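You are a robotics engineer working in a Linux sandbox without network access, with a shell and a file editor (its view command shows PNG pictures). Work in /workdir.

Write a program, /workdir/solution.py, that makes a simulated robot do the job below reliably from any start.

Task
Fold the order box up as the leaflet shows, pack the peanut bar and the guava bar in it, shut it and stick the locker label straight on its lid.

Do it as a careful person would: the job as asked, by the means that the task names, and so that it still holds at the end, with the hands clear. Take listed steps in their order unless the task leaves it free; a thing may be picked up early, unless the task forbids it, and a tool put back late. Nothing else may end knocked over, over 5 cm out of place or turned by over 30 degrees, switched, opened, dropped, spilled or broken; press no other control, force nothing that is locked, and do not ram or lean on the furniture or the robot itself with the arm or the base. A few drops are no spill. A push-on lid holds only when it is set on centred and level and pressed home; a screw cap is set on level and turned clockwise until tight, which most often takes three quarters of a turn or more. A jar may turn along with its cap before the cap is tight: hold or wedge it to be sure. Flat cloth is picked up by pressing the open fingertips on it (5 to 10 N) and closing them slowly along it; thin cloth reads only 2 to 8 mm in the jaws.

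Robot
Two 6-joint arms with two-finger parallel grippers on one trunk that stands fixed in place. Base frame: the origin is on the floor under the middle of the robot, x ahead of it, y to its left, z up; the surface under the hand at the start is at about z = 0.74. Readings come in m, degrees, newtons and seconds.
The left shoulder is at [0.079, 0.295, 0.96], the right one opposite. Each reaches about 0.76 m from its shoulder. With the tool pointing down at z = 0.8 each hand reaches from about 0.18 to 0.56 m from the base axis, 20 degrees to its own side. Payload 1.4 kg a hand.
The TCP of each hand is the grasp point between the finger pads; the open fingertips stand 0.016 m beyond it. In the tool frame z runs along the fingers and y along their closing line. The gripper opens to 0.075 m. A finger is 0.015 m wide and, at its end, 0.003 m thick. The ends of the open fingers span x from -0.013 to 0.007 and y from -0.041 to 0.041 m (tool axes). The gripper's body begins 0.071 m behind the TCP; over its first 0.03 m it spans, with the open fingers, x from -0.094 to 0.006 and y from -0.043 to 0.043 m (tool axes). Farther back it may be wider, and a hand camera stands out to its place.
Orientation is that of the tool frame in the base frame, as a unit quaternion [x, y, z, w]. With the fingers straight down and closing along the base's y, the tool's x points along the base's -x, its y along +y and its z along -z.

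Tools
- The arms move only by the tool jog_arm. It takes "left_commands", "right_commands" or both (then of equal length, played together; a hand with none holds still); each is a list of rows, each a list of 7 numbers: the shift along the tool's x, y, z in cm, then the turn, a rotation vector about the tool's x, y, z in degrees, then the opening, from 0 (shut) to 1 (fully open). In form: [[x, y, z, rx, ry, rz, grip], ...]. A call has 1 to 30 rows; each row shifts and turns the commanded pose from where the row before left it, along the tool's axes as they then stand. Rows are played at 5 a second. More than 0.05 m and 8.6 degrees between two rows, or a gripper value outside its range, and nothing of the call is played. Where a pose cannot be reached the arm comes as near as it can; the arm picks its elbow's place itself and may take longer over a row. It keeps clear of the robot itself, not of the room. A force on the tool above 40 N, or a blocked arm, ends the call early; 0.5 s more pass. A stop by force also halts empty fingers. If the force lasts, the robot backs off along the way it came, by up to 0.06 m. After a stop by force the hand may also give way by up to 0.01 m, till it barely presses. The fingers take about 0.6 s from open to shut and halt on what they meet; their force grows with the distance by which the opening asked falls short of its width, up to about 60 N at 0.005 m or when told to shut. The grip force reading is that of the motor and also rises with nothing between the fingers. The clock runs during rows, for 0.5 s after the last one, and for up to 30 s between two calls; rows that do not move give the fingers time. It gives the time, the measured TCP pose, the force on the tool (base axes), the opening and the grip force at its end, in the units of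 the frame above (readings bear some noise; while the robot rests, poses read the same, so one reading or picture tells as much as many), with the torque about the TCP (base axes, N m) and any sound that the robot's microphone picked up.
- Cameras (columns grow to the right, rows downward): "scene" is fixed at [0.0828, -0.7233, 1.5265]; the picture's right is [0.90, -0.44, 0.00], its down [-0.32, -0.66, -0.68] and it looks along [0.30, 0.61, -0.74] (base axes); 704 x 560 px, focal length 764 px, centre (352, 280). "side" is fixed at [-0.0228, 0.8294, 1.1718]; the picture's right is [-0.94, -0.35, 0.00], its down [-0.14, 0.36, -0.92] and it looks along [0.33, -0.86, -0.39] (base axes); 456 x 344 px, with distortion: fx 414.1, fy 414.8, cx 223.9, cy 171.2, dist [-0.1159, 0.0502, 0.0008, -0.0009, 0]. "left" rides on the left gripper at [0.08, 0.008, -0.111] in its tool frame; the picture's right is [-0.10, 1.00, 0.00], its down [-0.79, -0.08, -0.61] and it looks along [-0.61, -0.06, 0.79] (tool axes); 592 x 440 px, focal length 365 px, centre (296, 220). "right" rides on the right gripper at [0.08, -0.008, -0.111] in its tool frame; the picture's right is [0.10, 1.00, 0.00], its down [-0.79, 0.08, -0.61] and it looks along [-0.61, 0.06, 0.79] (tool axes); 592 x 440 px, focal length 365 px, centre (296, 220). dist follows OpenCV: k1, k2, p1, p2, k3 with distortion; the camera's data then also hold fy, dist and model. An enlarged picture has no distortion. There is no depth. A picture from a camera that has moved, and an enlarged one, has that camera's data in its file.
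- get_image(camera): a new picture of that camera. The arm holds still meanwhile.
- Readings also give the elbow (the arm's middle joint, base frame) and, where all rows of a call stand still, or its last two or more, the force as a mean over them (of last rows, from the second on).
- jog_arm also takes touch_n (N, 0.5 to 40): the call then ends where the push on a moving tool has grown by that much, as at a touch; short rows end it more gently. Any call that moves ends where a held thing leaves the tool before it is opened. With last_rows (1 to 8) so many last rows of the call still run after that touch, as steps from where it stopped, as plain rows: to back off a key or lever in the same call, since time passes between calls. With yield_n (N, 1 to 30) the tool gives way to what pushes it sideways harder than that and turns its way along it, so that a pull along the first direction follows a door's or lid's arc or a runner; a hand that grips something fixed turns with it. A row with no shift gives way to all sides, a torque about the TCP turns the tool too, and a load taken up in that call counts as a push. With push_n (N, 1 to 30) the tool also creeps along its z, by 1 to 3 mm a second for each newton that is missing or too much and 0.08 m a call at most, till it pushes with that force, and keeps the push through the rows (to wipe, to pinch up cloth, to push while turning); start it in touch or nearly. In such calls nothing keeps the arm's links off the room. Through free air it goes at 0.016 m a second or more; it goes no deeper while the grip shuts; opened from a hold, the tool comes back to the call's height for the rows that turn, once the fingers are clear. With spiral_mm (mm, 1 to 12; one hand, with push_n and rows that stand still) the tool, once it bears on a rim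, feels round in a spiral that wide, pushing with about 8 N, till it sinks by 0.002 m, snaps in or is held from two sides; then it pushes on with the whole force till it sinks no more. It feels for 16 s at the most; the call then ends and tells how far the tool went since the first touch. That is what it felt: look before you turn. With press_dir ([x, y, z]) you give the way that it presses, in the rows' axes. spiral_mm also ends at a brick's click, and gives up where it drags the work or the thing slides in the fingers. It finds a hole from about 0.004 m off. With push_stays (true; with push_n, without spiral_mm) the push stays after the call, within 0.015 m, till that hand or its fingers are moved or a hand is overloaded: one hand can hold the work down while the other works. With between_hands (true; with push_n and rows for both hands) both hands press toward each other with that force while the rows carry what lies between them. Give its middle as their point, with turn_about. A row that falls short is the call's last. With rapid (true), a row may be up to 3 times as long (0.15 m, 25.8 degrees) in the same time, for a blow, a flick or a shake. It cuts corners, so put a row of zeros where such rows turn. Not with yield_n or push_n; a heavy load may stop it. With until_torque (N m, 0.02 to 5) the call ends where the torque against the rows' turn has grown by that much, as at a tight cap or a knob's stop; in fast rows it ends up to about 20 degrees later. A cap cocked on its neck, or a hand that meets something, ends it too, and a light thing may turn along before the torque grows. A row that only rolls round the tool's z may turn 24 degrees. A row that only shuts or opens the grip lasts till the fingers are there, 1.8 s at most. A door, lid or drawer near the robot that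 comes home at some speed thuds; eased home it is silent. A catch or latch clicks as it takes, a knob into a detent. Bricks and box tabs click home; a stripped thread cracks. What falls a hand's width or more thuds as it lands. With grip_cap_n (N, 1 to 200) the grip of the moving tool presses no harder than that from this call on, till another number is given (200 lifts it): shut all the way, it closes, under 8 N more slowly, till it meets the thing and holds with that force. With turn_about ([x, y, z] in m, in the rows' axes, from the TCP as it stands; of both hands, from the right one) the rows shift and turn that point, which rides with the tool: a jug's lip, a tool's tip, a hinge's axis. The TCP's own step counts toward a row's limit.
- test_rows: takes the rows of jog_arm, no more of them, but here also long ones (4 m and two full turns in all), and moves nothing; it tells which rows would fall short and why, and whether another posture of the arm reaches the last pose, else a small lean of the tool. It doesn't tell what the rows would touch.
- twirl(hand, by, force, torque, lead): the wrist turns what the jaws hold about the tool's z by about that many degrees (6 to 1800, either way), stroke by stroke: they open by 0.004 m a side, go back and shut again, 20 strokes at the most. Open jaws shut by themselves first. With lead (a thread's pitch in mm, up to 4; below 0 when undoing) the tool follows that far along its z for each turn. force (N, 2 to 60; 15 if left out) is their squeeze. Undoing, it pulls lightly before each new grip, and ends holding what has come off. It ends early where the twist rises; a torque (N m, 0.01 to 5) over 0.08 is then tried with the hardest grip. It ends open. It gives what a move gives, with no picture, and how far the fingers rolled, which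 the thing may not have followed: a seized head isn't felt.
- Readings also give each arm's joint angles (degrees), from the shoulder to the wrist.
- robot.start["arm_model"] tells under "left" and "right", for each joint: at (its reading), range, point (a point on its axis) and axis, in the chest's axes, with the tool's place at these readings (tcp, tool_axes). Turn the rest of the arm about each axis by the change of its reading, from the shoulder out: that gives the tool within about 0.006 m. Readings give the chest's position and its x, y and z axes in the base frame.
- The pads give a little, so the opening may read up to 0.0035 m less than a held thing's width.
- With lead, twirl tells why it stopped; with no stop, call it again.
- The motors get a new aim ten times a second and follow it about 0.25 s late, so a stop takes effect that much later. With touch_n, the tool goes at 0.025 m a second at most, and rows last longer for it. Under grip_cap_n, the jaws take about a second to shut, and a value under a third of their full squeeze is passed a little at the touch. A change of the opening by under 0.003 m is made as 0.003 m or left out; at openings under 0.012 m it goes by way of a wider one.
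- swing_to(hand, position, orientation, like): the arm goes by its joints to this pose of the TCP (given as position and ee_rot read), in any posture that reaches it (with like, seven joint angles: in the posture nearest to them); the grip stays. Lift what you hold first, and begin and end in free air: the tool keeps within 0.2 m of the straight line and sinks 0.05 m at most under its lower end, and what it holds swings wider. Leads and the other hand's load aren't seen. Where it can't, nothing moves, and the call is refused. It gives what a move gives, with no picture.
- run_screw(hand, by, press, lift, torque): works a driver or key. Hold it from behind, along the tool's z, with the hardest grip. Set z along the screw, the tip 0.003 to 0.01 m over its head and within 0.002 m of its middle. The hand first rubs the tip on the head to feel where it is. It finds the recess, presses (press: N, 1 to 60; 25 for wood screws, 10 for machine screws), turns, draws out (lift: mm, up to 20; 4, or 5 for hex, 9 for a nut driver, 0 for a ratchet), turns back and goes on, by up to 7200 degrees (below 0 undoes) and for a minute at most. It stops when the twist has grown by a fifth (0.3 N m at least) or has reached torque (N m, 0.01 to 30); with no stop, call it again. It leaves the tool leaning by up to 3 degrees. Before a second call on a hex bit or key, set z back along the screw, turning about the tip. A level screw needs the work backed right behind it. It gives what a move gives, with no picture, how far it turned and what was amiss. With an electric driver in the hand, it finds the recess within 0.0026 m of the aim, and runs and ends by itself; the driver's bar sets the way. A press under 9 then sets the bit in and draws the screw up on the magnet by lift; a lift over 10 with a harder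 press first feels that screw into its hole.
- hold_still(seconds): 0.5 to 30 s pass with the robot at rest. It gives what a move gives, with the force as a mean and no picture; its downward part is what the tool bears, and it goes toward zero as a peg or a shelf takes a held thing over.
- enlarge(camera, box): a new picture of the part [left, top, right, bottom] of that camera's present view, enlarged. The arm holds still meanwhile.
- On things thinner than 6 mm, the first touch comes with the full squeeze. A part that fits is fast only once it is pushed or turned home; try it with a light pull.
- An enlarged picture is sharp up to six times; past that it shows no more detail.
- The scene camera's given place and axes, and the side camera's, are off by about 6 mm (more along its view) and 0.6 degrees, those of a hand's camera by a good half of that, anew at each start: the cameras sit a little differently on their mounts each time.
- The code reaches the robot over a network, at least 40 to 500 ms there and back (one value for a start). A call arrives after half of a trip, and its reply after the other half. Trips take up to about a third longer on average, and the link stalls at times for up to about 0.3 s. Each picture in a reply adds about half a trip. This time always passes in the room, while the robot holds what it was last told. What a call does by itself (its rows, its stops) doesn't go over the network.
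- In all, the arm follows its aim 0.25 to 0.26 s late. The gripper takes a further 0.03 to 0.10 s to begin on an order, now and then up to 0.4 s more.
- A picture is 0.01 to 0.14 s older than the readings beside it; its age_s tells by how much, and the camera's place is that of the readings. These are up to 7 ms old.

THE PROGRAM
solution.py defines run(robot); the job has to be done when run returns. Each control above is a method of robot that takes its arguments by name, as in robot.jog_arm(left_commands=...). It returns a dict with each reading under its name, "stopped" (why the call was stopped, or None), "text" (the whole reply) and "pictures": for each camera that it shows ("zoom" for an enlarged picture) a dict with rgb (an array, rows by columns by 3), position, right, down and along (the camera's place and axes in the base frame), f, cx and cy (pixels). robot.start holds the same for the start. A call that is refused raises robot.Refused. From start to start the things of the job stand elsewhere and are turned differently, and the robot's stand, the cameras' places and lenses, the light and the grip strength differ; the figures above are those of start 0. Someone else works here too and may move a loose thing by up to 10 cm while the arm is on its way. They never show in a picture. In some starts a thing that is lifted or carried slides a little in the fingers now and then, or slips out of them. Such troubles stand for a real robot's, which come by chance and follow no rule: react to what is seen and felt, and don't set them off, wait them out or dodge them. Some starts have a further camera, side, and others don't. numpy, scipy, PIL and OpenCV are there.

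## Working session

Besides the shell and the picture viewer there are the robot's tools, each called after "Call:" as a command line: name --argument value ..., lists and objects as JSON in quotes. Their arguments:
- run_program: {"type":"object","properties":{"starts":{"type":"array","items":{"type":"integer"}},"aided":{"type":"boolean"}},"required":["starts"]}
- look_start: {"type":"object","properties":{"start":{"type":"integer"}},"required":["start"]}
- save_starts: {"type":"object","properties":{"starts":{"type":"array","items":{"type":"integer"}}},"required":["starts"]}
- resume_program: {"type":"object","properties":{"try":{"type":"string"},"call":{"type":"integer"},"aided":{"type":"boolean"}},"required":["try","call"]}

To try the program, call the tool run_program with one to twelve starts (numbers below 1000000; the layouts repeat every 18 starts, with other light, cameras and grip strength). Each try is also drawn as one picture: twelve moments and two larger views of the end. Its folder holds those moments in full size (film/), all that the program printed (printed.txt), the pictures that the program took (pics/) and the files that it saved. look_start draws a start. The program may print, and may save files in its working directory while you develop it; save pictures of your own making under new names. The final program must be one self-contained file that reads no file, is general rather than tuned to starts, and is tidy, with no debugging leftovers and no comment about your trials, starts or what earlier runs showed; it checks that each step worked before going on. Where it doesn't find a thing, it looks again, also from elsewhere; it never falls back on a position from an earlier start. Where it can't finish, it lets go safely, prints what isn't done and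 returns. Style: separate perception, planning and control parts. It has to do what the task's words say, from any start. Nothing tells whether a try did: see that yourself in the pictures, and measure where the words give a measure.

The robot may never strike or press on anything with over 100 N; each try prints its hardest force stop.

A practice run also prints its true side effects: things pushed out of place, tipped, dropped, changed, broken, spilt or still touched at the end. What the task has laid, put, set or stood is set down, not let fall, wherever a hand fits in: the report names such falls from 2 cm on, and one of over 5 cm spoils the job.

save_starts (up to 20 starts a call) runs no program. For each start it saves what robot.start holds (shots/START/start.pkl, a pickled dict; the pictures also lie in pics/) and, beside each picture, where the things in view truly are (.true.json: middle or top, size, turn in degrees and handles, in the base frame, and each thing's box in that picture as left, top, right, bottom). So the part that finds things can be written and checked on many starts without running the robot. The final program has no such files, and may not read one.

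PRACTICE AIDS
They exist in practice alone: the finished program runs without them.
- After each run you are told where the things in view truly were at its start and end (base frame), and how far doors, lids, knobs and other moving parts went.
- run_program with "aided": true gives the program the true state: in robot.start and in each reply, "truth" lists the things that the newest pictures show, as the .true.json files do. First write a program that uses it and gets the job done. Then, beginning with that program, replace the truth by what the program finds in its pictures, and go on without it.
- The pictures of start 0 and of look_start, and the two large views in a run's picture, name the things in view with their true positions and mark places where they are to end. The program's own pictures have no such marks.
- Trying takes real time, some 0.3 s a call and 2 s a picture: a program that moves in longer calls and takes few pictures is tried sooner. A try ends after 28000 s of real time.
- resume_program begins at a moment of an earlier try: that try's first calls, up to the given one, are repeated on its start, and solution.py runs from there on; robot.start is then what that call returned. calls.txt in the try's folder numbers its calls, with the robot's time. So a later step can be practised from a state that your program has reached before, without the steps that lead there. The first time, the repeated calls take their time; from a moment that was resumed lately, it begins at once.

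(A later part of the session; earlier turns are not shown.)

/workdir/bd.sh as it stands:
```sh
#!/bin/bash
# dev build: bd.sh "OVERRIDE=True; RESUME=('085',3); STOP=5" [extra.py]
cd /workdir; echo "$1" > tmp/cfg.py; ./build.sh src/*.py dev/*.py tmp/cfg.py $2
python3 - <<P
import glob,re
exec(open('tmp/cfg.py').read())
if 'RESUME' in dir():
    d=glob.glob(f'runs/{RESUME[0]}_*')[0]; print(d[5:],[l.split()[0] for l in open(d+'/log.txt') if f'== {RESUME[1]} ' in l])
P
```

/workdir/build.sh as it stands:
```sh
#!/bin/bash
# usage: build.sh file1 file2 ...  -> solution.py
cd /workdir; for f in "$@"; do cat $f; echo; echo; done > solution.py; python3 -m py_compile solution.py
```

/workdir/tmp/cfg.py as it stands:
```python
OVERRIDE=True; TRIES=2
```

```bash
cd /workdir && cat src/a_geom.py src/c3_things.py src/c4_armmodel.py
```

```text
import re
from copy import copy
from dataclasses import dataclass, field, replace
from functools import partial
from itertools import chain as in_turn, product

import cv2
import numpy as np
from scipy.optimize import least_squares
from scipy.spatial.transform import Rotation

# ----------------------------------------------------------------------------------------------
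# Geometry: poses are 4 x 4 matrices, lengths in m, angles in degrees
# ----------------------------------------------------------------------------------------------

X, Y, Z = np.eye(3)
MM = 0.001
TABLE = 0.74
SIDES = ("left", "right")
SIGN = {"left": 1.0, "right": -1.0}
OTHER = {"left": "right", "right": "left"}


def unit(v):
    v = np.asarray(v, float)
    return v / np.maximum(np.linalg.norm(v, axis=-1, keepdims=True), 1e-12)


def dot(a, b):
    return (a * b).sum(axis=-1)


def sin(degrees):
    return np.sin(np.radians(degrees))


def cos(degrees):
    return np.cos(np.radians(degrees))


def rotvec(v):
    """The rotation matrix of a rotation vector in radians."""
    return cv2.Rodrigues(np.asarray(v, float))[0]


def rot(axis, degrees):
    K = np.array([[0, -axis[2], axis[1]], [axis[2], 0, -axis[0]], [-axis[1], axis[0], 0]])
    angle = np.asarray(degrees, float)[..., None, None]
    return np.eye(3) + sin(angle) * K + (1 - cos(angle)) * (K @ K)


def log_rot(R):
    return Rotation.from_matrix(R).as_rotvec()


def pose(R=np.eye(3), p=(0.0, 0.0, 0.0)):
    T = np.zeros(np.broadcast_shapes(np.shape(R)[:-2], np.shape(p)[:-1]) + (4, 4))
    T[..., :3, :3], T[..., :3, 3], T[..., 3, 3] = R, p, 1.0
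    return T


def inv(T):
    return pose(T[:3, :3].T, -T[:3, :3].T @ T[:3, 3])


def apply(T, points):
    points = np.asarray(points, float)
    if T.ndim == 2 or points.ndim == 1:
        return points @ np.swapaxes(T[..., :3, :3], -1, -2) + T[..., :3, 3]
    return points @ np.swapaxes(T[..., :3, :3], -1, -2) + T[..., None, :3, 3]


def shifted(T, by):
    return pose(T[..., :3, :3], T[..., :3, 3] + by)


def slid(T, by):
    """The pose moved along the table by mm in x and y, and turned by degrees."""
    return pose(rot(Z, by[2]) @ T[:3, :3], T[:3, 3] + [by[0] * MM, by[1] * MM, 0])


def yaw_of(T):
    return np.degrees(np.arctan2(T[1, 0], T[0, 0]))


def turn_about(point, axis, degrees):
    R = rot(axis, degrees)
    return pose(R, point - R @ np.asarray(point, float))


def gap(A, B):
    """Distance and angle between two poses."""
    cosine = (np.trace(A[:3, :3].T @ B[:3, :3]) - 1) / 2
    return np.linalg.norm(A[:3, 3] - B[:3, 3]), np.degrees(np.arccos(np.clip(cosine, -1, 1)))


def apart(A, B, size=0.08):
    """About how far the points of a thing of this size are apart in two poses."""
    distance, angle = gap(A, B)
    return np.hypot(distance, size * np.radians(angle))


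def blend(A, B, s):
    R = A[:3, :3] @ rotvec(s * log_rot(A[:3, :3].T @ B[:3, :3]))
    return pose(R, (1 - s) * A[:3, 3] + s * B[:3, 3])


def nudge(values):
    """The pose of a small shift in mm and a turn in degrees."""
    return pose(rotvec(np.radians(values[3:])), values[:3] * MM)


def wrap(degrees, period=360.0):
    return (degrees + period / 2) % period - period / 2


# ----------------------------------------------------------------------------------------------
# Arm kinematics
# ----------------------------------------------------------------------------------------------

ARM_BASE = {"left": np.array([0.06, 0.3, 0.96]), "right": np.array([0.06, -0.3, 0.96])}
LINKS = np.array([[0, 0, 0], [0.02, 0, 0], [0, 0, 0.264], [0.245, 0, 0.06], [0.074, 0, 0], [0, 0, 0]], float)
JOINT_AXES = np.array([Z, Y, Y, Y, Z, X])
FLANGE_TO_TIP = pose(np.array([-Z, Y, X]).T, (0.1823, 0.0, -0.044))
TCP_TO_TIP = pose(p=(0.0, 0.0, 0.016))
TIP_TO_TCP = inv(TCP_TO_TIP)
WIDEST = 0.075
FULL_GRIP = 200.0
LINK_MASSES = [(1, 1.47, (0, 0, 0.13)), (2, 0.98, (0.12, 0, 0.054)), (3, 0.47, (0.054, 0, 0.04)),
               (4, 0.4, (0, 0, 0)), (5, 0.7, (0.075, 0, 0))]
JOINT_STIFFNESS = np.array([80.0, 80.0, 80.0, 10.0, 10.0, 10.0])  # N m a radian
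JOINT_LOW = np.array([-140.0, -84.0, -84.0, -84.0, -84.0, -114.0])
JOINT_HIGH = np.array([140.0, 114.0, 81.0, 84.0, 84.0, 114.0])


def joints_from_reading(side, reading):
    s = SIGN[side]
    a = reading
    return np.array([-s * a[0], a[1], a[3] - 90, a[4], s * (a[5] - 90), -s * a[6]])


def joints_to_reading(side, q):
    s = SIGN[side]
    return [float(a) for a in (-s * q[0], q[1], 0, q[2] + 90, q[3], 90 + s * q[4], -s * q[5])]


def joint_margin(q):
    """Degrees left to the nearest joint's end; negative where the joints can't be set so."""
    return np.nan_to_num(np.minimum(q - JOINT_LOW, JOINT_HIGH - q).min(axis=-1), nan=-90.0)


class Chain:
    """An arm's links, from its base to the point between its fingertips."""

    def __init__(self, side, misplacement=np.eye(4)):
        self.side, self.base = side, pose(p=ARM_BASE[side]) @ misplacement

    def frames(self, q):
        """The frames after each of the six joints, and that of the tips."""
        T, frames = self.base, []
        for i, (link, axis) in enumerate(zip(LINKS, JOINT_AXES)):
            T = T @ pose(rot(axis, q[..., i]), link)
            frames.append(T)
        return frames + [T @ FLANGE_TO_TIP]

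    def forward(self, q):
        return self.frames(q)[-1]

    def inverse(self, tip):
        """The elbow-up joint angles for tip poses; NaN where they are out of reach."""
        F = inv(self.base) @ tip @ inv(FLANGE_TO_TIP)
        w = F[..., :3, 3]
        yaw = np.arctan2(w[..., 1], w[..., 0])
        M = rot(Z, -np.degrees(yaw)) @ F[..., :3, :3]
        pitch = np.arctan2(-M[..., 2, 0], M[..., 0, 0])
        swing = np.arcsin(np.clip(M[..., 1, 0], -1, 1))
        roll = np.arctan2(-M[..., 1, 2], M[..., 1, 1])
        r = np.hypot(w[..., 0], w[..., 1]) - LINKS[1, 0] - LINKS[4, 0] * np.cos(pitch)
        h = w[..., 2] + LINKS[4, 0] * np.sin(pitch)
        upper, fore = LINKS[2, 2], np.linalg.norm(LINKS[3])
        cosine = (r * r + h * h - upper ** 2 - fore ** 2) / (2 * upper * fore)
        bend = np.arccos(np.where(np.abs(cosine) > 1, np.nan, cosine))
        shoulder = np.arctan2(r, h) - np.arctan2(fore * np.sin(bend), upper + fore * np.cos(bend))
        elbow = bend - np.arctan2(LINKS[3, 0], LINKS[3, 2])
        return np.degrees(np.stack([yaw, shoulder, elbow, pitch - shoulder - elbow, swing, roll], axis=-1))

    def jacobian(self, q, short=0.0):
        """How a point this far short of the tips moves with each joint's radian."""
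        frames = self.frames(q)
        point = apply(frames[-1], -short * Z)
        return np.stack([np.cross(F[..., :3, :3] @ a, point - F[..., :3, 3]) for F, a in zip(frames, JOINT_AXES)], -1)

    def give(self, q):
        """The degrees by which each joint gives for a newton at the fingertips."""
        return np.degrees(self.jacobian(q) / JOINT_STIFFNESS)

    def gravity_torque(self, q):
        frames, torque = self.frames(q), np.zeros(q.shape)
        for link, mass, centre in LINK_MASSES:
            place = apply(frames[link], centre)
            for i in range(link + 1):
                lever, axis = place - frames[i][..., :3, 3], frames[i][..., :3, :3] @ JOINT_AXES[i]
                torque[..., i] += 9.81 * mass * (lever[..., 0] * axis[..., 1] - lever[..., 1] * axis[..., 0])
        return torque


AS_BUILT = {side: Chain(side) for side in SIDES}  # the arms as the robot itself reckons them
def grid(xs, ys, z):
    return np.stack(np.broadcast_arrays(xs[:, None], ys, z), axis=-1)


WORK_AREA = grid(np.arange(0.15, 0.65, 0.012), np.arange(-0.33, 0.33, 0.012), TABLE).reshape(-1, 1, 3)


def table_colour(picture):
    view = View(picture, camera_pose(picture), 1.0)
    colours = view.sample(view.project(WORK_AREA))[:, 0]
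    colours = colours[colours[:, 2] > 0.8 * np.percentile(colours[colours[:, 2] > 1, 2], 90)]
    return np.median(colours, axis=0)


def search_box(views, angles, yaws):
    """The pose in which the box, folded as it is, has card inside its edges and none outside."""
    frames, edges = np.array(list(panel_frames(angles).values()))[EDGE_PANEL], EDGES
    rims = [np.einsum("nij,nj->ni", frames[:, :3, :3], edges[:, :3] + by * edges[:, 3:6]) + frames[:, :3, 3] for by in (-0.011, 0.011)]
    scores = 0.0
    for view in views:
        inner, outer = (rim[edges[:, 6] > 0][::6] for rim in rims)
        mask = np.maximum(is_card(view.image), 0.5 * (view.image[..., 1] < 0.4)).astype(np.float32) - 0.5
        scores += np.array([sum(sign * view.sample(view.project(WORK_AREA + rim @ rot(Z, yaw).T), mask).sum(axis=1)
                                for sign, rim in ((2, inner), (-1, outer))) for yaw in yaws])
    turn, spot = np.unravel_index(scores.argmax(), scores.shape)
    return pose(rot(Z, yaws[turn]), WORK_AREA[spot, 0] + Z * CARD / 2)


def is_yellow(warm, red):
    return (warm - red > 0.58) & (red > 0.12)


def is_red(warm, red):
    return (red > 0.4) & (warm - red < 0.3 * red)


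def is_lime(warm, red):
    return (warm - red > 0.5) & (red < 0.03)


# What is looked for: colour, size and height of the middle. Of the label it is the strip along its far edge.
LOOKS = {"peanut bar": (is_yellow, BAR, TABLE + BAR[2] / 2),
         "guava bar": (is_red, BAR, TABLE + BAR[2] / 2),
         "label": (is_lime, np.array([0.0105, 0.076, 0.0]), TABLE + FEEDER[2] + 0.0005)}
STRIP_TO_LABEL = pose(p=(-0.0178, 0.0, 0.0))


def patches(view, name, height):
    """The patches of a thing's colour that lie over the table, largest first: where each is, and its outline."""
    mask = LOOKS[name][0](*tints(view.image)) & (view.image[..., 0] > 0.15)
    bridge = int(0.007 * view.f / np.linalg.norm(view.place[:3, 3] - WORK_AREA.mean(axis=0))) * 2 + 3
    mask = cv2.morphologyEx(cv2.medianBlur(mask.astype(np.uint8), 3), cv2.MORPH_CLOSE, np.ones((bridge, bridge), np.uint8))
    found = []
    for outline in cv2.findContours(mask, cv2.RETR_EXTERNAL, cv2.CHAIN_APPROX_SIMPLE)[0]:
        ray = view.place[:3, :3] @ np.r_[((outline.min(axis=0) + outline.max(axis=0))[0] / 2 - view.centre) / view.f, 1]
        depth = (height - view.place[2, 3]) / ray[2]
        place, area = view.place[:3, 3] + depth * ray, cv2.contourArea(outline) * (depth / view.f) ** 2
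        if depth > 0 and 0.1 < place[0] < 0.82 and abs(place[1]) < 0.72 and 5e-5 < area < 0.01:
            found.append((area, pose(p=place), outline[:, 0]))
    return [entry[1:] for entry in sorted(found, key=lambda entry: -entry[0])]


def fit_thing(view, name, height):
    """The pose of a thing that lies level with its middle at this height; None if the view doesn't show it whole."""
    corners = np.array(list(product((-0.5, 0.5), repeat=3))) * LOOKS[name][1]
    ways = np.array([cos(np.arange(0, 360, 3)), sin(np.arange(0, 360, 3))])
    for start, outline in patches(view, name, height)[:3]:
        extent, pixel = (outline @ ways).max(axis=0), (inv(view.place) @ start)[2, 3] / view.f / MM

        def misses(values):
            return ((view.project(apply(slid(start, values), corners)) @ ways).max(axis=0) - extent) * pixel - values[3]

        best = min((least_squares(misses, [0, 0, yaw, 0], loss="soft_l1", f_scale=0.7, max_nfev=25) for yaw in (-60, 1, 60)),
                   key=lambda result: result.cost)
        if np.percentile(np.abs(best.fun), 90) < 2.2 and abs(best.x[3]) < 2 + 2 * pixel:
            return slid(start, [*best.x[:2], wrap(best.x[2], 180)]) @ (STRIP_TO_LABEL if name == "label" else np.eye(4))
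    return None


def find_table_edge(view):
    """The x of the table's front edge, or that of the robot's shelf if the view shows no edge before it."""
    eye, xs = view.place[:3, 3], np.arange(0.13, 0.37, 0.002)
    colours = view.sample(view.project(grid(xs, np.arange(-0.4, 0.45, 0.005), TABLE)))
    bare = ((np.abs(tints(colours)[0]) < 0.15) & (colours[..., 1] > 0.5))[5:] & (colours[:-5, :, 1] > 0.01)
    sharp = np.abs(np.log(colours[5:] / colours[:-5])).max(axis=2) > 0.12
    hidden = SHELF_FRONT + max(0.0, SHELF_FRONT - eye[0]) * (SHELF_TOP - TABLE) / (eye[2] - SHELF_TOP)
    edges = xs[2:-3][((bare & sharp).sum(axis=1) > 12 + 0.65 * bare.sum(axis=1)) & (xs[2:-3] > hidden + 0.02)]
    return edges.max(initial=SHELF_FRONT) - 0.004


def find_leaflet(view):
    """The pose of the middle of the leaflet's foot, the nearest long dark line on the table; None if there is none."""
    spots, feet = grid(np.arange(-0.2, 0.25, 0.002), np.arange(-0.44, 0.44, 0.002), 0.0), []
    for yaw in np.arange(-30, 30, 1.0):
        frame = pose(rot(Z, yaw), (0.7, 0.05, TABLE))
        colours = cv2.blur(view.sample(view.project(apply(frame, spots))), (9, 1))
        shade = np.log(colours[..., 1])
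        dark = (np.minimum(shade[:-10], shade[10:]) - shade[6:-4] > 0.025) & (colours[6:-4, :, 1] > 0.01)
        share = cv2.blur((dark & ~is_card(colours[6:-4])).astype(np.float32), (191, 1), borderType=cv2.BORDER_CONSTANT)
        feet += [(row.max(), frame @ pose(p=spots[i + 6, int(np.median(np.flatnonzero(row > row.max() - 0.01)))]))
                 for i, row in enumerate(share) if row.max() > 0.65]
    nearest = min((foot[0, 3] for _, foot in feet), default=0)
    return max((entry for entry in feet if entry[1][0, 3] < nearest + 0.03), key=lambda entry: entry[0], default=(0, None))[1]
class ArmModel:
    """How an arm and its camera differ from what the motors tell. The rows of its values are the
    joints' offsets, their sag under gravity, their play, and how base and camera are misplaced."""

    USUAL = np.array([[0] * 6, [0, 0.05, 0.16, 0.36, 0.05, 0], [-0.21, -0.07, -0.05, 0.13, 0.11, 0.16],
                      [0, 0, 1, 0, -0.7, 0], [0] * 6], float)
    SPREAD = np.array([[0.5, 0.7, 0.8, 3, 3, 3], [0.01, 0.02, 0.06, 0.1, 0.2, 0.01], [0.04] * 6,
                       [12, 8, 3, 0.4, 0.5, 0.1], [3.5, 3.5, 5, 0.35, 0.35, 0.35]])

    def __init__(self, side, mount):
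        self.side, self.given_mount = side, mount
        self.adopt(self.USUAL)

    def adopt(self, values):
        self.values = values.reshape(5, 6)
        self.offsets, self.sag, self.play, base, camera = self.values
        self.chain, self.mount = Chain(self.side, nudge(base)), self.given_mount @ nudge(camera)

    def error(self, q, slip):
        return self.offsets + self.sag * self.chain.gravity_torque(q) + self.play * slip


def camera_pose(picture):
    U, _, V = np.linalg.svd(np.array([picture["right"], picture["down"], picture["along"]]).T)
    return pose(U @ V, picture["position"])


FINGER_POINTS = np.array([[0.0068, -0.0388, -0.0025], [0.0068, 0.0388, -0.0025]])  # as the hand's camera sees them, wide open


def find_fingertips(views, expected):
    """The pixels of the two fingertips, which stay dark and in place in all of a hand's views."""
    shade, tips = np.percentile([view.image[..., 0] for view in views], 70, axis=0).astype(np.float32), []
    for middle in expected:
        pixels = middle + grid(np.arange(-45, 45, 0.25), np.arange(-45, 45, 0.25), 0)[..., 1::-1]
        part = views[0].sample(pixels, shade)
        low, high = cv2.erode(part, np.ones((21, 21))), cv2.dilate(part, np.ones((21, 21)))
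        dark = np.where(high - low > 0.2, part < (low + high) / 2, part < 0.5).astype(np.uint8)
        outline = max(cv2.findContours(dark, cv2.RETR_EXTERNAL, cv2.CHAIN_APPROX_NONE)[0], key=cv2.contourArea)[:, 0]
        outline = pixels[outline[:, 1], outline[:, 0]]
        top = outline[:, 1].min()
        tips.append([outline[outline[:, 1] < top + 1.5, 0].mean(), top])
    return np.array(tips)


def calibrate(models, shots, anchor):
    """Fits the arms' models to shots of the flat blank, each with its joint angles, slip and fit.
    Tells by what pose the whole scene has to be moved along the table to suit the arms."""
    tips, weights = {}, {}
    for side, model in models.items():
        view = shots[side][0][2].views[0]
        tips[side] = find_fingertips([fit.views[0] for _, _, fit in shots[side]],
                                     view.project(apply(view.place @ inv(model.mount), FINGER_POINTS)))
        spreads = [fit.spread[-6:, -6:] + np.diag(np.repeat([0.4, 0.09], 3) ** 2) for _, _, fit in shots[side]]
        weights[side] = np.linalg.cholesky(np.linalg.inv(spreads))

    def misses(values):
        parts, shift = [values[:3] / [12, 12, 0.6]], slid(anchor, values) @ inv(anchor)
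        for (side, model), own in zip(models.items(), values[3:].reshape(2, -1)):
            model.adopt(own)
            q, slip, fits = (np.array(column) for column in zip(*shots[side]))
            places = model.chain.forward(q + model.error(q, slip)) @ model.mount @ FOCUS
            off = np.array([inv(shift @ fit.views[0].place @ FOCUS) for fit in fits]) @ places
            off = np.hstack([off[:, :3, 3] / MM, np.degrees(log_rot(off[:, :3, :3]))])
            view = fits[0].views[0]
            parts += [(model.values - model.USUAL) / model.SPREAD, np.einsum("ni,nij->nj", off, weights[side]),
                      (view.project(apply(view.place @ inv(model.mount), FINGER_POINTS)) - tips[side]) / 0.5]
        return np.concatenate([part.ravel() for part in parts])

    values = least_squares(misses, np.r_[0, 0, 0, np.tile(ArmModel.USUAL.ravel(), 2)], max_nfev=5).x
    values = least_squares(misses, values, loss="soft_l1", f_scale=2.5, max_nfev=5).x
    return slid(anchor, values) @ inv(anchor), misses(values).std()
```

```bash
cd /workdir && ./bd.sh "OVERRIDE=True; TRIES=3"
```

```text
(no output)
```

Call:
run_program --starts '[0,2,7,11]' --aided true

```text
start 0: the program ran to its end; ended at 953 s after 484 calls; force stops 2, the hardest at 45 N; side effects: ob box is still touched; ob box right front ear is still touched; ob box right back ear is still touched; ob box left inner is still touched; picture: runs/086_start0/film.png
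truly, at the start (base frame, m): order box middle [0.346, 0.008, 0.741], turned -71.0 degrees; peanut bar middle [0.411, 0.255, 0.748], turned 12.0 degrees; order box inside top [0.35, 0.01, 0.743], turned -71.0 degrees; guava bar middle [0.297, 0.344, 0.748], turned -157.0 degrees; locker label middle [0.268, -0.398, 0.815], turned -74.0 degrees; order box right front ear middle [0.303, -0.127, 0.741], turned to -0.0 degrees (shut 90.0, open 0.0); order box right outer wall middle [0.386, -0.107, 0.741], turned to -0.0 degrees (shut 90.0, open 0.0); order box right wall top middle [0.396, -0.138, 0.741], turned to 0.0 degrees (shut 90.0, open 0.0); order box front wall middle [0.265, -0.019, 0.741], turned to 0.0 degrees (shut 90.0, open 0.0); order box right inner wall middle [0.406, -0.168, 0.741], turned to 0.0 degrees (shut 90.0, open 0.0); order box left inner wall middle [0.286, 0.185, 0.741], turned to 0.0 degrees (shut 90.0, open 0.0); order box left wall top middle [0.296, 0.155, 0.741], turned to 0.0 degrees (shut 90.0, open 0.0); order box left outer wall middle [0.306, 0.124, 0.741], turned to -0.0 degrees (shut 90.0, open 0.0); order box left back ear middle [0.389, 0.144, 0.741], turned to 0.0 degrees (shut 90.0, open 0.0); order box right back ear middle [0.463, -0.073, 0.741], turned to 0.0 degrees (shut 90.0, open 0.0); order box back wall middle [0.427, 0.036, 0.741], turned to -0.0 degrees (shut 90.0, open 0.0)
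truly, at the end (base frame, m): order box middle [0.408, -0.003, 0.741], turned -107.0 degrees; peanut bar middle [0.435, 0.357, 0.748], turned 90.0 degrees; order box inside top [0.412, -0.005, 0.743], turned -107.0 degrees; guava bar middle [0.297, 0.344, 0.748], turned -157.0 degrees; locker label middle [0.268, -0.398, 0.815], turned -74.0 degrees; order box right front ear middle [0.354, -0.072, 0.768], turned to 109.8 degrees (shut 90.0, open 0.0); order box right back ear middle [0.422, -0.092, 0.773], turned to 111.7 degrees (shut 90.0, open 0.0); order box left inner wall middle [0.435, 0.085, 0.799], turned to 65.1 degrees (shut 90.0, open 0.0); order box right outer wall middle [0.373, -0.121, 0.742], turned to 0.5 degrees (shut 90.0, open 0.0); order box left front ear middle [0.404, 0.09, 0.768], turned to 93.4 degrees (shut 90.0, open 0.0); order box left wall top middle [0.443, 0.114, 0.794], turned to 52.9 degrees (shut 90.0, open 0.0); order box front wall middle [0.355, 0.013, 0.77], turned to 92.1 degrees (shut 90.0, open 0.0); order box left outer wall middle [0.44, 0.1, 0.766], turned to 58.5 degrees (shut 90.0, open 0.0); order box right wall top middle [0.363, -0.152, 0.742], turned to -0.1 degrees (shut 90.0, open 0.0); order box left back ear middle [0.47, 0.056, 0.772], turned to 128.0 degrees (shut 90.0, open 0.0); order box back wall middle [0.467, -0.021, 0.77], turned to 79.8 degrees (shut 90.0, open 0.0)
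truly, parts that move: order box right front ear turns from 90 (shut) to 0 (open) degrees: -0 at the start, -7.1 to 159.6 on the way, 109.8 at the end; order box right outer wall turns from 90 (shut) to 0 (open) degrees: -0 at the start, -0 to 3 on the way, 0.5 at the end; order box right wall top turns from 90 (shut) to 0 (open) degrees: 0 at the start, -0.2 to 2.3 on the way, -0.1 at the end; order box front wall turns from 90 (shut) to 0 (open) degrees: 0 at the start, 0 to 138.2 on the way, 92.1 at the end; order box right inner wall turns from 90 (shut) to 0 (open) degrees: 0 at the start, 0 to 2.2 on the way, 0.2 at the end; order box left inner wall turns from 90 (shut) to 0 (open) degrees: 0 at the start, 0 to 110.1 on the way, 65.1 at the end; order box left wall top turns from 90 (shut) to 0 (open) degrees: 0 at the start, -0.3 to 87.3 on the way, 52.9 at the end; order box left outer wall turns from 90 (shut) to 0 (open) degrees: -0 at the start, -0 to 90.4 on the way, 58.5 at the end

start 2: the program ran to its end; ended at 1169 s after 640 calls; force stops 1, the hardest at 40 N; side effects: none; picture: runs/086_start2/film.png
truly, at the start (base frame, m): order box middle [0.505, -0.015, 0.741], turned 50.0 degrees; peanut bar middle [0.351, 0.287, 0.748], turned -108.0 degrees; order box inside top [0.502, -0.013, 0.743], turned 50.0 degrees; guava bar middle [0.509, 0.317, 0.748], turned 155.0 degrees; locker label middle [0.495, -0.291, 0.815], turned -90.0 degrees; order box tuck flap middle [0.314, 0.146, 0.741], turned to -0.0 degrees (shut 90.0, open 0.0); order box left back ear middle [0.367, -0.049, 0.741], turned to 0.0 degrees (shut 90.0, open 0.0); order box right lid wing middle [0.441, 0.174, 0.741], turned to 0.0 degrees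 (shut 90.0, open 0.0); order box left inner wall middle [0.385, -0.158, 0.741], turned to 0.0 degrees (shut 90.0, open 0.0); order box left wall top middle [0.405, -0.134, 0.741], turned to 0.0 degrees (shut 90.0, open 0.0); order box lid middle [0.376, 0.094, 0.741], turned to -0.0 degrees (shut 90.0, open 0.0); order box left lid wing middle [0.308, 0.016, 0.741], turned to 0.0 degrees (shut 90.0, open 0.0); order box left outer wall middle [0.426, -0.109, 0.741], turned to -0.0 degrees (shut 90.0, open 0.0); order box back wall middle [0.44, 0.04, 0.741], turned to -0.0 degrees (shut 90.0, open 0.0); order box right back ear middle [0.515, 0.127, 0.741], turned to 0.0 degrees (shut 90.0, open 0.0); order box left front ear middle [0.495, -0.157, 0.741], turned to -0.0 degrees (shut 90.0, open 0.0)
truly, at the end (base frame, m): order box middle [0.4, 0.01, 0.741], turned -97.0 degrees; peanut bar middle [0.397, -0.012, 0.751], turned -98.0 degrees; order box inside top [0.403, 0.01, 0.743], turned -97.0 degrees; guava bar middle [0.407, 0.052, 0.751], turned 81.0 degrees; locker label middle [0.402, 0.013, 0.799], turned -97.0 degrees; order box right wall top middle [0.388, -0.079, 0.8], turned to 80.5 degrees (shut 90.0, open 0.0); order box right outer wall middle [0.387, -0.083, 0.771], turned to 89.6 degrees (shut 90.0, open 0.0); order box right back ear middle [0.419, -0.083, 0.769], turned to 89.5 degrees (shut 90.0, open 0.0); order box right inner wall middle [0.388, -0.076, 0.772], turned to 98.7 degrees (shut 90.0, open 0.0); label feeder middle [0.555, -0.291, 0.777], turned -90.0 degrees; order box right lid wing middle [0.39, -0.068, 0.776], turned to 98.3 degrees (shut 90.0, open 0.0); order box right front ear middle [0.356, -0.075, 0.769], turned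 to 89.5 degrees (shut 90.0, open 0.0); order box left wall top middle [0.411, 0.1, 0.799], turned to 91.5 degrees (shut 90.0, open 0.0); order box left front ear middle [0.38, 0.104, 0.769], turned to 89.5 degrees (shut 90.0, open 0.0); order box lid middle [0.4, 0.01, 0.797], turned to 91.3 degrees (shut 90.0, open 0.0); order box left outer wall middle [0.412, 0.103, 0.771], turned to 89.5 degrees (shut 90.0, open 0.0)
truly, parts that move: order box tuck flap turns from 90 (shut) to 0 (open) degrees: -0 at the start, -0 to 113.7 on the way, 88.2 at the end; order box left back ear turns from 90 (shut) to 0 (open) degrees: 0 at the start, -1.2 to 154.2 on the way, 89.5 at the end; order box right lid wing turns from 90 (shut) to 0 (open) degrees: 0 at the start, 0 to 171.1 on the way, 98.3 at the end; order box left inner wall turns from 90 (shut) to 0 (open) degrees: 0 at the start, 0 to 110.6 on the way, 87.8 at the end; order box left wall top turns from 90 (shut) to 0 (open) degrees: 0 at the start, -0.2 to 92.2 on the way, 91.5 at the end; order box lid turns from 90 (shut) to 0 (open) degrees: -0 at the start, -5.4 to 91.5 on the way, 91.3 at the end; order box left lid wing turns from 90 (shut) to 0 (open) degrees: 0 at the start, 0 to 159.2 on the way, 94.7 at the end; order box left outer wall turns from 90 (shut) to 0 (open) degrees: -0 at the start, -0 to 90.5 on the way, 89.5 at the end

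start 7: the program ran to its end; ended at 867 s after 438 calls; force stops 1, the hardest at 41 N; side effects: ob box is still touched; ob box right front ear is still touched; ob box left front ear is still touched; ob box right back ear is still touched; ob box left side is still touched; picture: runs/086_start7/film.png
truly, at the start (base frame, m): order box middle [0.375, -0.113, 0.741], turned -105.0 degrees; peanut bar middle [0.368, 0.25, 0.748], turned 167.0 degrees; order box inside top [0.379, -0.114, 0.743], turned -105.0 degrees; guava bar middle [0.535, 0.125, 0.748], turned -66.0 degrees; locker label middle [0.565, -0.361, 0.815], turned -119.0 degrees; order box right outer wall middle [0.344, -0.231, 0.741], turned to -0.0 degrees (shut 90.0, open 0.0); order box right wall top middle [0.335, -0.263, 0.741], turned to 0.0 degrees (shut 90.0, open 0.0); order box right front ear middle [0.264, -0.203, 0.741], turned to -0.0 degrees (shut 90.0, open 0.0); order box right inner wall middle [0.327, -0.294, 0.741], turned to 0.0 degrees (shut 90.0, open 0.0); order box right back ear middle [0.427, -0.246, 0.741], turned to 0.0 degrees (shut 90.0, open 0.0); order box front wall middle [0.292, -0.091, 0.741], turned to 0.0 degrees (shut 90.0, open 0.0); order box back wall middle [0.458, -0.135, 0.741], turned to -0.0 degrees (shut 90.0, open 0.0); order box left front ear middle [0.323, 0.019, 0.741], turned to -0.0 degrees (shut 90.0, open 0.0); order box right lid wing middle [0.513, -0.256, 0.741], turned to 0.0 degrees (shut 90.0, open 0.0); order box left outer wall middle [0.406, 0.005, 0.741], turned to -0.0 degrees (shut 90.0, open 0.0); order box left wall top middle [0.414, 0.037, 0.741], turned to 0.0 degrees (shut 90.0, open 0.0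)
truly, at the end (base frame, m): order box middle [0.382, 0.034, 0.741], turned -91.0 degrees; peanut bar middle [0.403, 0.359, 0.748], turned 90.0 degrees; order box inside top [0.386, 0.034, 0.743], turned -91.0 degrees; guava bar middle [0.552, 0.239, 0.748], turned -89.0 degrees; locker label middle [0.565, -0.361, 0.815], turned -119.0 degrees; order box left front ear middle [0.354, 0.125, 0.768], turned to 88.7 degrees (shut 90.0, open 0.0); order box right front ear middle [0.349, -0.047, 0.768], turned to 107.5 degrees (shut 90.0, open 0.0); order box left outer wall middle [0.385, 0.156, 0.75], turned to 16.3 degrees (shut 90.0, open 0.0); order box right back ear middle [0.418, -0.048, 0.773], turned to 108.7 degrees (shut 90.0, open 0.0); order box right outer wall middle [0.38, -0.088, 0.742], turned to 0.2 degrees (shut 90.0, open 0.0); order box left back ear middle [0.421, 0.122, 0.773], turned to 92.1 degrees (shut 90.0, open 0.0); order box left wall top middle [0.386, 0.186, 0.76], turned to 33.2 degrees (shut 90.0, open 0.0); order box left inner wall middle [0.385, 0.178, 0.79], turned to 60.5 degrees (shut 90.0, open 0.0); order box right wall top middle [0.379, -0.121, 0.742], turned to -0.0 degrees (shut 90.0, open 0.0); order box front wall middle [0.327, 0.035, 0.77], turned to 92.2 degrees (shut 90.0, open 0.0); order box back wall middle [0.444, 0.033, 0.77], turned to 80.7 degrees (shut 90.0, open 0.0)
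truly, parts that move: order box right outer wall turns from 90 (shut) to 0 (open) degrees: -0 at the start, -0 to 1 on the way, 0.2 at the end; order box right wall top turns from 90 (shut) to 0 (open) degrees: 0 at the start, 0 to 0 on the way, -0 at the end; order box right front ear turns from 90 (shut) to 0 (open) degrees: -0 at the start, -8 to 152.7 on the way, 107.5 at the end; order box right inner wall turns from 90 (shut) to 0 (open) degrees: 0 at the start, 0 to 0.1 on the way, 0 at the end; order box right back ear turns from 90 (shut) to 0 (open) degrees: 0 at the start, -1.1 to 154.7 on the way, 108.7 at the end; order box front wall turns from 90 (shut) to 0 (open) degrees: 0 at the start, 0 to 138.7 on the way, 92.2 at the end; order box back wall turns from 90 (shut) to 0 (open) degrees: -0 at the start, -0 to 91.7 on the way, 80.7 at the end; order box left front ear turns from 90 (shut) to 0 (open) degrees: -0 at the start, -8 to 157.2 on the way, 88.7 at the end

start 11: the program ran to its end; ended at 886 s after 379 calls; force stops 0; side effects: ob box is still touched; ob box right front ear is still touched; ob box right back ear is still touched; ob box right side is still touched; picture: runs/086_start11/film.png
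truly, at the start (base frame, m): order box middle [0.448, 0.087, 0.741], turned -124.0 degrees; peanut bar middle [0.548, 0.399, 0.748], turned 54.0 degrees; order box inside top [0.452, 0.085, 0.743], turned -124.0 degrees; guava bar middle [0.569, 0.546, 0.748], turned -37.0 degrees; locker label middle [0.376, -0.263, 0.815], turned -78.0 degrees; order box right inner wall middle [0.344, -0.068, 0.741], turned to 0.0 degrees (shut 90.0, open 0.0); order box right wall top middle [0.362, -0.041, 0.741], turned to 0.0 degrees (shut 90.0, open 0.0); order box right front ear middle [0.314, 0.039, 0.741], turned to -0.0 degrees (shut 90.0, open 0.0); order box right outer wall middle [0.38, -0.014, 0.741], turned to -0.0 degrees (shut 90.0, open 0.0); order box right back ear middle [0.454, -0.055, 0.741], turned to 0.0 degrees (shut 90.0, open 0.0); order box front wall middle [0.377, 0.135, 0.741], turned to 0.0 degrees (shut 90.0, open 0.0); label feeder middle [0.435, -0.251, 0.777], turned -78.0 degrees; order box right lid wing middle [0.532, -0.093, 0.741], turned to 0.0 degrees (shut 90.0, open 0.0); order box back wall middle [0.519, 0.04, 0.741], turned to -0.0 degrees (shut 90.0, open 0.0); order box lid middle [0.589, -0.007, 0.741], turned to -0.0 degrees (shut 90.0, open 0.0); order box left front ear middle [0.442, 0.23, 0.741], turned to -0.0 degrees (shut 90.0, open 0.0)
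truly, at the end (base frame, m): order box middle [0.395, 0.103, 0.742], turned -92.0 degrees; peanut bar middle [0.548, 0.399, 0.748], turned 54.0 degrees; order box inside top [0.399, 0.103, 0.744], turned -92.0 degrees; guava bar middle [0.569, 0.546, 0.748], turned -37.0 degrees; locker label middle [0.376, -0.263, 0.815], turned -78.0 degrees; order box right front ear middle [0.362, 0.012, 0.768], turned to 85.2 degrees (shut 90.0, open 0.0); order box right outer wall middle [0.391, -0.02, 0.741], turned to 0.5 degrees (shut 90.0, open 0.0); order box right back ear middle [0.423, 0.01, 0.768], turned to 85.3 degrees (shut 90.0, open 0.0); order box right wall top middle [0.39, -0.052, 0.742], turned to 0.0 degrees (shut 90.0, open 0.0); order box left front ear middle [0.366, 0.193, 0.77], turned to 90.8 degrees (shut 90.0, open 0.0); order box left inner wall middle [0.398, 0.242, 0.787], turned to 59.4 degrees (shut 90.0, open 0.0); order box left lid wing middle [0.452, 0.204, 0.857], turned to -0.0 degrees (shut 90.0, open 0.0); order box left back ear middle [0.428, 0.194, 0.77], turned to 84.7 degrees (shut 90.0, open 0.0); order box left outer wall middle [0.398, 0.225, 0.75], turned to 13.0 degrees (shut 90.0, open 0.0); order box right inner wall middle [0.39, -0.084, 0.742], turned to 0.0 degrees (shut 90.0, open 0.0); order box left wall top middle [0.399, 0.254, 0.76], turned to 46.3 degrees (shut 90.0, open 0.0)
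truly, parts that move: order box right inner wall turns from 90 (shut) to 0 (open) degrees: 0 at the start, 0 to 0 on the way, 0 at the end; order box right wall top turns from 90 (shut) to 0 (open) degrees: 0 at the start, 0 to 0 on the way, 0 at the end; order box right front ear turns from 90 (shut) to 0 (open) degrees: -0 at the start, -4.9 to 141 on the way, 85.2 at the end; order box right outer wall turns from 90 (shut) to 0 (open) degrees: -0 at the start, -0 to 2.4 on the way, 0.5 at the end; order box right back ear turns from 90 (shut) to 0 (open) degrees: 0 at the start, -1.2 to 159.4 on the way, 85.3 at the end; order box front wall turns from 90 (shut) to 0 (open) degrees: 0 at the start, 0 to 137.1 on the way, 92.3 at the end; order box right lid wing turns from 90 (shut) to 0 (open) degrees: 0 at the start, -1.5 to 0.2 on the way, -1.4 at the end; order box back wall turns from 90 (shut) to 0 (open) degrees: -0 at the start, -0 to 92.4 on the way, 92 at the end
```

```bash
cd /workdir && cut -c1-200 runs/086_start2/log.txt; tail -qn1 runs/086_*/log.txt
```

```text
0 0s == 0 finding the things (real 0 cpu 1)
14 7s    edge 0.236 leaflet 699,-37,-7.0
14 7s    shot failed ('left', -20, (10, 5), 0.17) 356.71,0.94
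31 39s    look 0.97 box 494,-13,139.8
31 39s    shot failed ('right', -20, (10, 5), 0.17) 810.35,0.97
35 44s    shot failed ('right', -90, (-20, 25), 0.04) 137.84,0.56
50 67s    cal 0.88 0.5,-2.5,-1.9,-0.1,-0.4 -7.5,3.5,2.6,-0.2,-0.3 G -4.0,0.4,0.2
56 67s    edge 0.234 leaflet 707,-38,-7.0
56 67s == 1 breaking the creases (real 62 cpu 5)
56 67s  # bar_shifts L ((0, 0), ([0.41, 0.42])) c1.0 
58 103s    spot left peanut bar 346,287,-17.4 E-0.2,0.4,0.4
71 125s    spot scene peanut bar None
73 125s    spot left peanut bar None
77 130s    spot left peanut bar None
81 133s    spot left peanut bar None
83 137s    spot left peanut bar 408,421,0.0 E-2.4,4.0,-0.2
87 137s    look 0.95 box 501,-15,140.2
87 137s  # bar_shifts L ((0, 0), ([0.53, 0.33])) c0.6 
89 141s    spot left guava bar 503,319,65.0 E-0.8,1.7,-0.3
101 164s    spot scene guava bar 525,330,0.1 E-1.6,1.2,-0.2
105 164s  # slide_blank L ((250, -30), 0, (0, 0)) c0.7 
105 164s  #  beside R ((-85, 115), 0, (0, 0)) c0.6 
115 183s    look 0.96 box 487,-22,114.9
115 183s  # slide_blank L ((250, -30), 0, (0, 0)) c0.5 
115 183s  #  beside R ((-86, 60), 0, (0, 0)) c0.8 
125 196s    look 0.93 box 471,-22,90.9
125 196s  # slide_blank L ((250, 30), 0, (0, 0)) c0.6 
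125 196s  #  beside R ((-86, -60), 0, (-20, 0)) c0.9 
135 210s    look 0.91 box 453,-16,69.3
135 210s  # slide_blank L ((170, 55), 0, (0, 0)) c0.9 
135 210s  #  beside R ((-86, -60), 0, (0, 0)) c0.8 
149 223s    look 0.95 box 453,-11,53.4
149 223s  # slide_blank L ((35, 185), 0, (0, 0)) c1.0 
149 223s  #  beside R ((-85, -115), 0, (0, 0)) c0.6 
159 242s    look 0.95 box 422,17,28.8
159 242s  # first_folds R (-50, -1) c1.2  margin8 | hold L (100, -40, 1.5) c0.4 
176 272s    look 0.78 TILT8 bottom=8
188 306s    look 0.93 TILT35 bottom=35 front=50
194 315s    look 0.92 box 381,62,3.0 bottom=0 front=46 back=29
194 315s == 2 front wall (real 457 cpu 52)
194 315s  # front_wall_folds R (90, (-25, -25), -40) c0.3  | hold L (25, 50, 1.5, 90) c0.0 
211 352s    look 0.94 front=82
211 352s == 3 back wall (real 520 cpu 54)
211 352s  # back_wall_folds L (-30, 15) c2.1  | hold R (10, -190, 1.5, 0) c0.3 
230 397s    look 0.95 back=79
230 397s == 4 left front ear (real 600 cpu 55)
230 397s  # ear_folds L (0, 0) c-0.1  | hold same
244 426s    look 0.93 front=78? lfe=92
244 426s == 5 left back ear (real 659 cpu 56)
244 426s  # ear_folds L (0, 0) c0.6 lfe:0@10 | hold same
256 452s    look 0.92 back=71? lfe=81 lbe=91
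256 452s == 6 right front ear (real 712 cpu 57)
256 452s  # ear_folds R (0, 0) c0.2  | hold L (10, 190, 1.5, 0) c0.0 
276 495s    look 0.92 rfe=90
276 495s == 7 right back ear (real 789 cpu 58)
276 495s  # ear_folds R (0, 0) c0.6 rfe:0@7 | hold same
288 521s    look 0.94 rfe=79 rbe=91
288 521s == 8 left side wall (real 845 cpu 59)
288 521s  # back_wall_folds R (90, 0) c0.1  | hold same
299 544s    look 0.95 back=79
299 544s  # side_lifts L (-1, 0) c0.2  | hold R (-10, -30.0, 1.5, 90) c0.2 
320 588s    look 0.92 lo=24
320 588s  # side_rolls L (-1, 24, -10) c4.5 tuck:-3@15 ARM:21@12 | hold R (32, 2) c0.4 
335 612s    look 0.84 front=91 back=91 lo=15 rfe=88(!83) rbe=88
347 643s    look 0.83 E-1.0,-2.9,0.1 lfe=91 lo=17(!128) lt=0(!74) li=111? rbe=88(!95)
347 643s   FAIL the tabs aren't in their slots ['roll_side']
359 663s    look 0.62 front=83? li=1(!107)
359 663s  # side_rolls L (-1, 24, -10) c4.0 tuck:-2@15 ARM:21@12 | hold R (32, 2) c0.4 
363 668s    look 0.76 back=79(!88) lbe=97?
371 681s    look 0.87 front=88 back=84 lbe=90? rfe=109(!86) rbe=110(!87)
375 705s   >> stopped in row 14 (left hand): the held thing left the tool; the commanded pose is now the measured one
385 717s    look 0.82 box 383,61,0.8 lo=90 lt=73 li=106(!20) rfe=105 rbe=106
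385 717s  # top_presses L 10 c0.5 
393 733s    look 0.63 box 388,53,-1.3 E-5.5,-0.8,3.1 lo=90(!84) rfe=90(!109)
393 733s  # top_presses L 10 c0.5 
397 735s    look 0.83 box 392,54,-4.2 lfe=90(!95) rbe=96?
399 739s   >> heard: click, click
405 743s    look 0.89 back=88 lfe=90(!108) lbe=90(!113) lt=89(!75) li=90(!104) rbe=90?
405 743s == 9 right side wall (real 1291 cpu 66)
405 743s  # side_lifts R (1, 0) c2.2 feeder:7@12 | hold L (-10, 88.0, 59.6) c0.2 
414 754s    look 0.91 lt=92
422 774s    look 0.85 ro=24
422 774s  # side_rolls R (1, 24, -10) c1.0  | hold L (-10, 88.0, 59.6) c0.2 
433 797s    look 0.85 rfe=87?
437 818s   >> heard: click, click
437 818s   >> stopped in row 12 (left hand): the force on the tool passed its limit at 40 N (the readings are from after the
439 820s   FAIL a move ended early: stopped in row 12 (left hand): the force on the tool passed its limit at 40 N (the readings are from after the stop); the commanded pose is now the measured one ['r
449 837s    look 0.85 box 393,60,-4.5 lt=91(!77) li=88(!102) rfe=91? ro=90 rt=80 ri=99
449 837s == 10 packing the peanut bar (real 1457 cpu 70)
452 837s    spot scene peanut bar None
454 837s    spot left peanut bar None
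456 844s    spot left peanut bar 405,419,-0.7 E-5.0,1.9,-0.9
457 844s    spot scene guava bar 525,330,0.1 E-1.6,1.2,-0.1
457 844s  # bar_packs L (-30, 0) c1.9 rt:3@11 ri:3@11
459 846s    spot left peanut bar 407,418,0.3 E-2.9,1.2,0.1
475 872s    in box True 3,-31,9 yaw -1 tilt 0
475 872s == 11 packing the guava bar (real 1511 cpu 70)
477 876s    spot scene guava bar 525,330,0.1 E-1.6,1.2,-0.1
477 876s  # bar_packs L (-30, 0) c1.7 lt:4@11 li:4@11
479 880s    spot left guava bar 523,329,0.2 E-3.4,0.7,-0.0
488 893s    look 0.77 rbe=87? ri=104?
494 905s    in box True 4,31,9 yaw -1 tilt 0
494 905s == 12 left wing (real 1559 cpu 71)
494 905s  # wing_folds L 20 c3.6  margin0 | hold R 38 c0.0 
499 912s    look 0.77 li=93? ri=99
524 954s    look 0.77 lw=95 li=88
524 954s == 13 right wing (real 1714 cpu 72)
524 954s  # wing_folds R 0 c2.0  | hold L 46 c0.5 
532 970s    look 0.74 ri=109?
541 985s    look 0.67 front=90(!84) rfe=87?
557 1012s    look 0.77 rw=99
557 1012s == 14 shutting the lid (real 1868 cpu 73)
557 1012s  # tuck_folds R (1, 45, 0) c0.6 
565 1027s    look 0.79 front=87? li=96? ri=99
573 1051s    look 0.81 box 396,63,-3.9 front=90 tuck=61 lt=75? li=100? ri=99(!112)
573 1051s  # lid_shuts L 25 c1.1 front:2@8 margin7
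578 1059s    look 0.81 front=87? lt=91(!75) li=88(!100) rfe=84?
590 1076s    look 0.80 box 408,58,-7.2 front=90 back=91 lid=75 tuck=101 rfe=78? rt=89?
597 1094s    look 0.76 lid=91 tuck=88(!99) rbe=90? rt=80 ri=104?
597 1094s == 15 label (real 1997 cpu 76)
597 1094s  # label_takes R (40, -1, 0, 0) c0.0 
600 1101s    spot right label 488,-293,-0.3 E-3.9,-2.2,-0.5
609 1114s    look 0.81 rfe=73? ri=99
609 1114s  #  beside L (-60, 12, 40) c0.2 
621 1140s  # label_rubs L 0 c0.0 
625 1143s    look 0.77 lid=91(!83) lfe=92? lt=91(!77)
638 1162s    look 0.79 box 395,11,-7.0 lid=91(!86) lfe=90 rt=84? ri=105?
640 1169s    spot scene label 396,10,-6.1 E-1.6,-3.4,0.6
640 1169s DONE
640 1169s end real 2130 cpu 78 pics 309
484 953s end real 1580 cpu 70 pics 247
379 883s end real 1538 cpu 52 pics 190
640 1169s end real 2130 cpu 78 pics 309
438 867s end real 1502 cpu 103 pics 213
```

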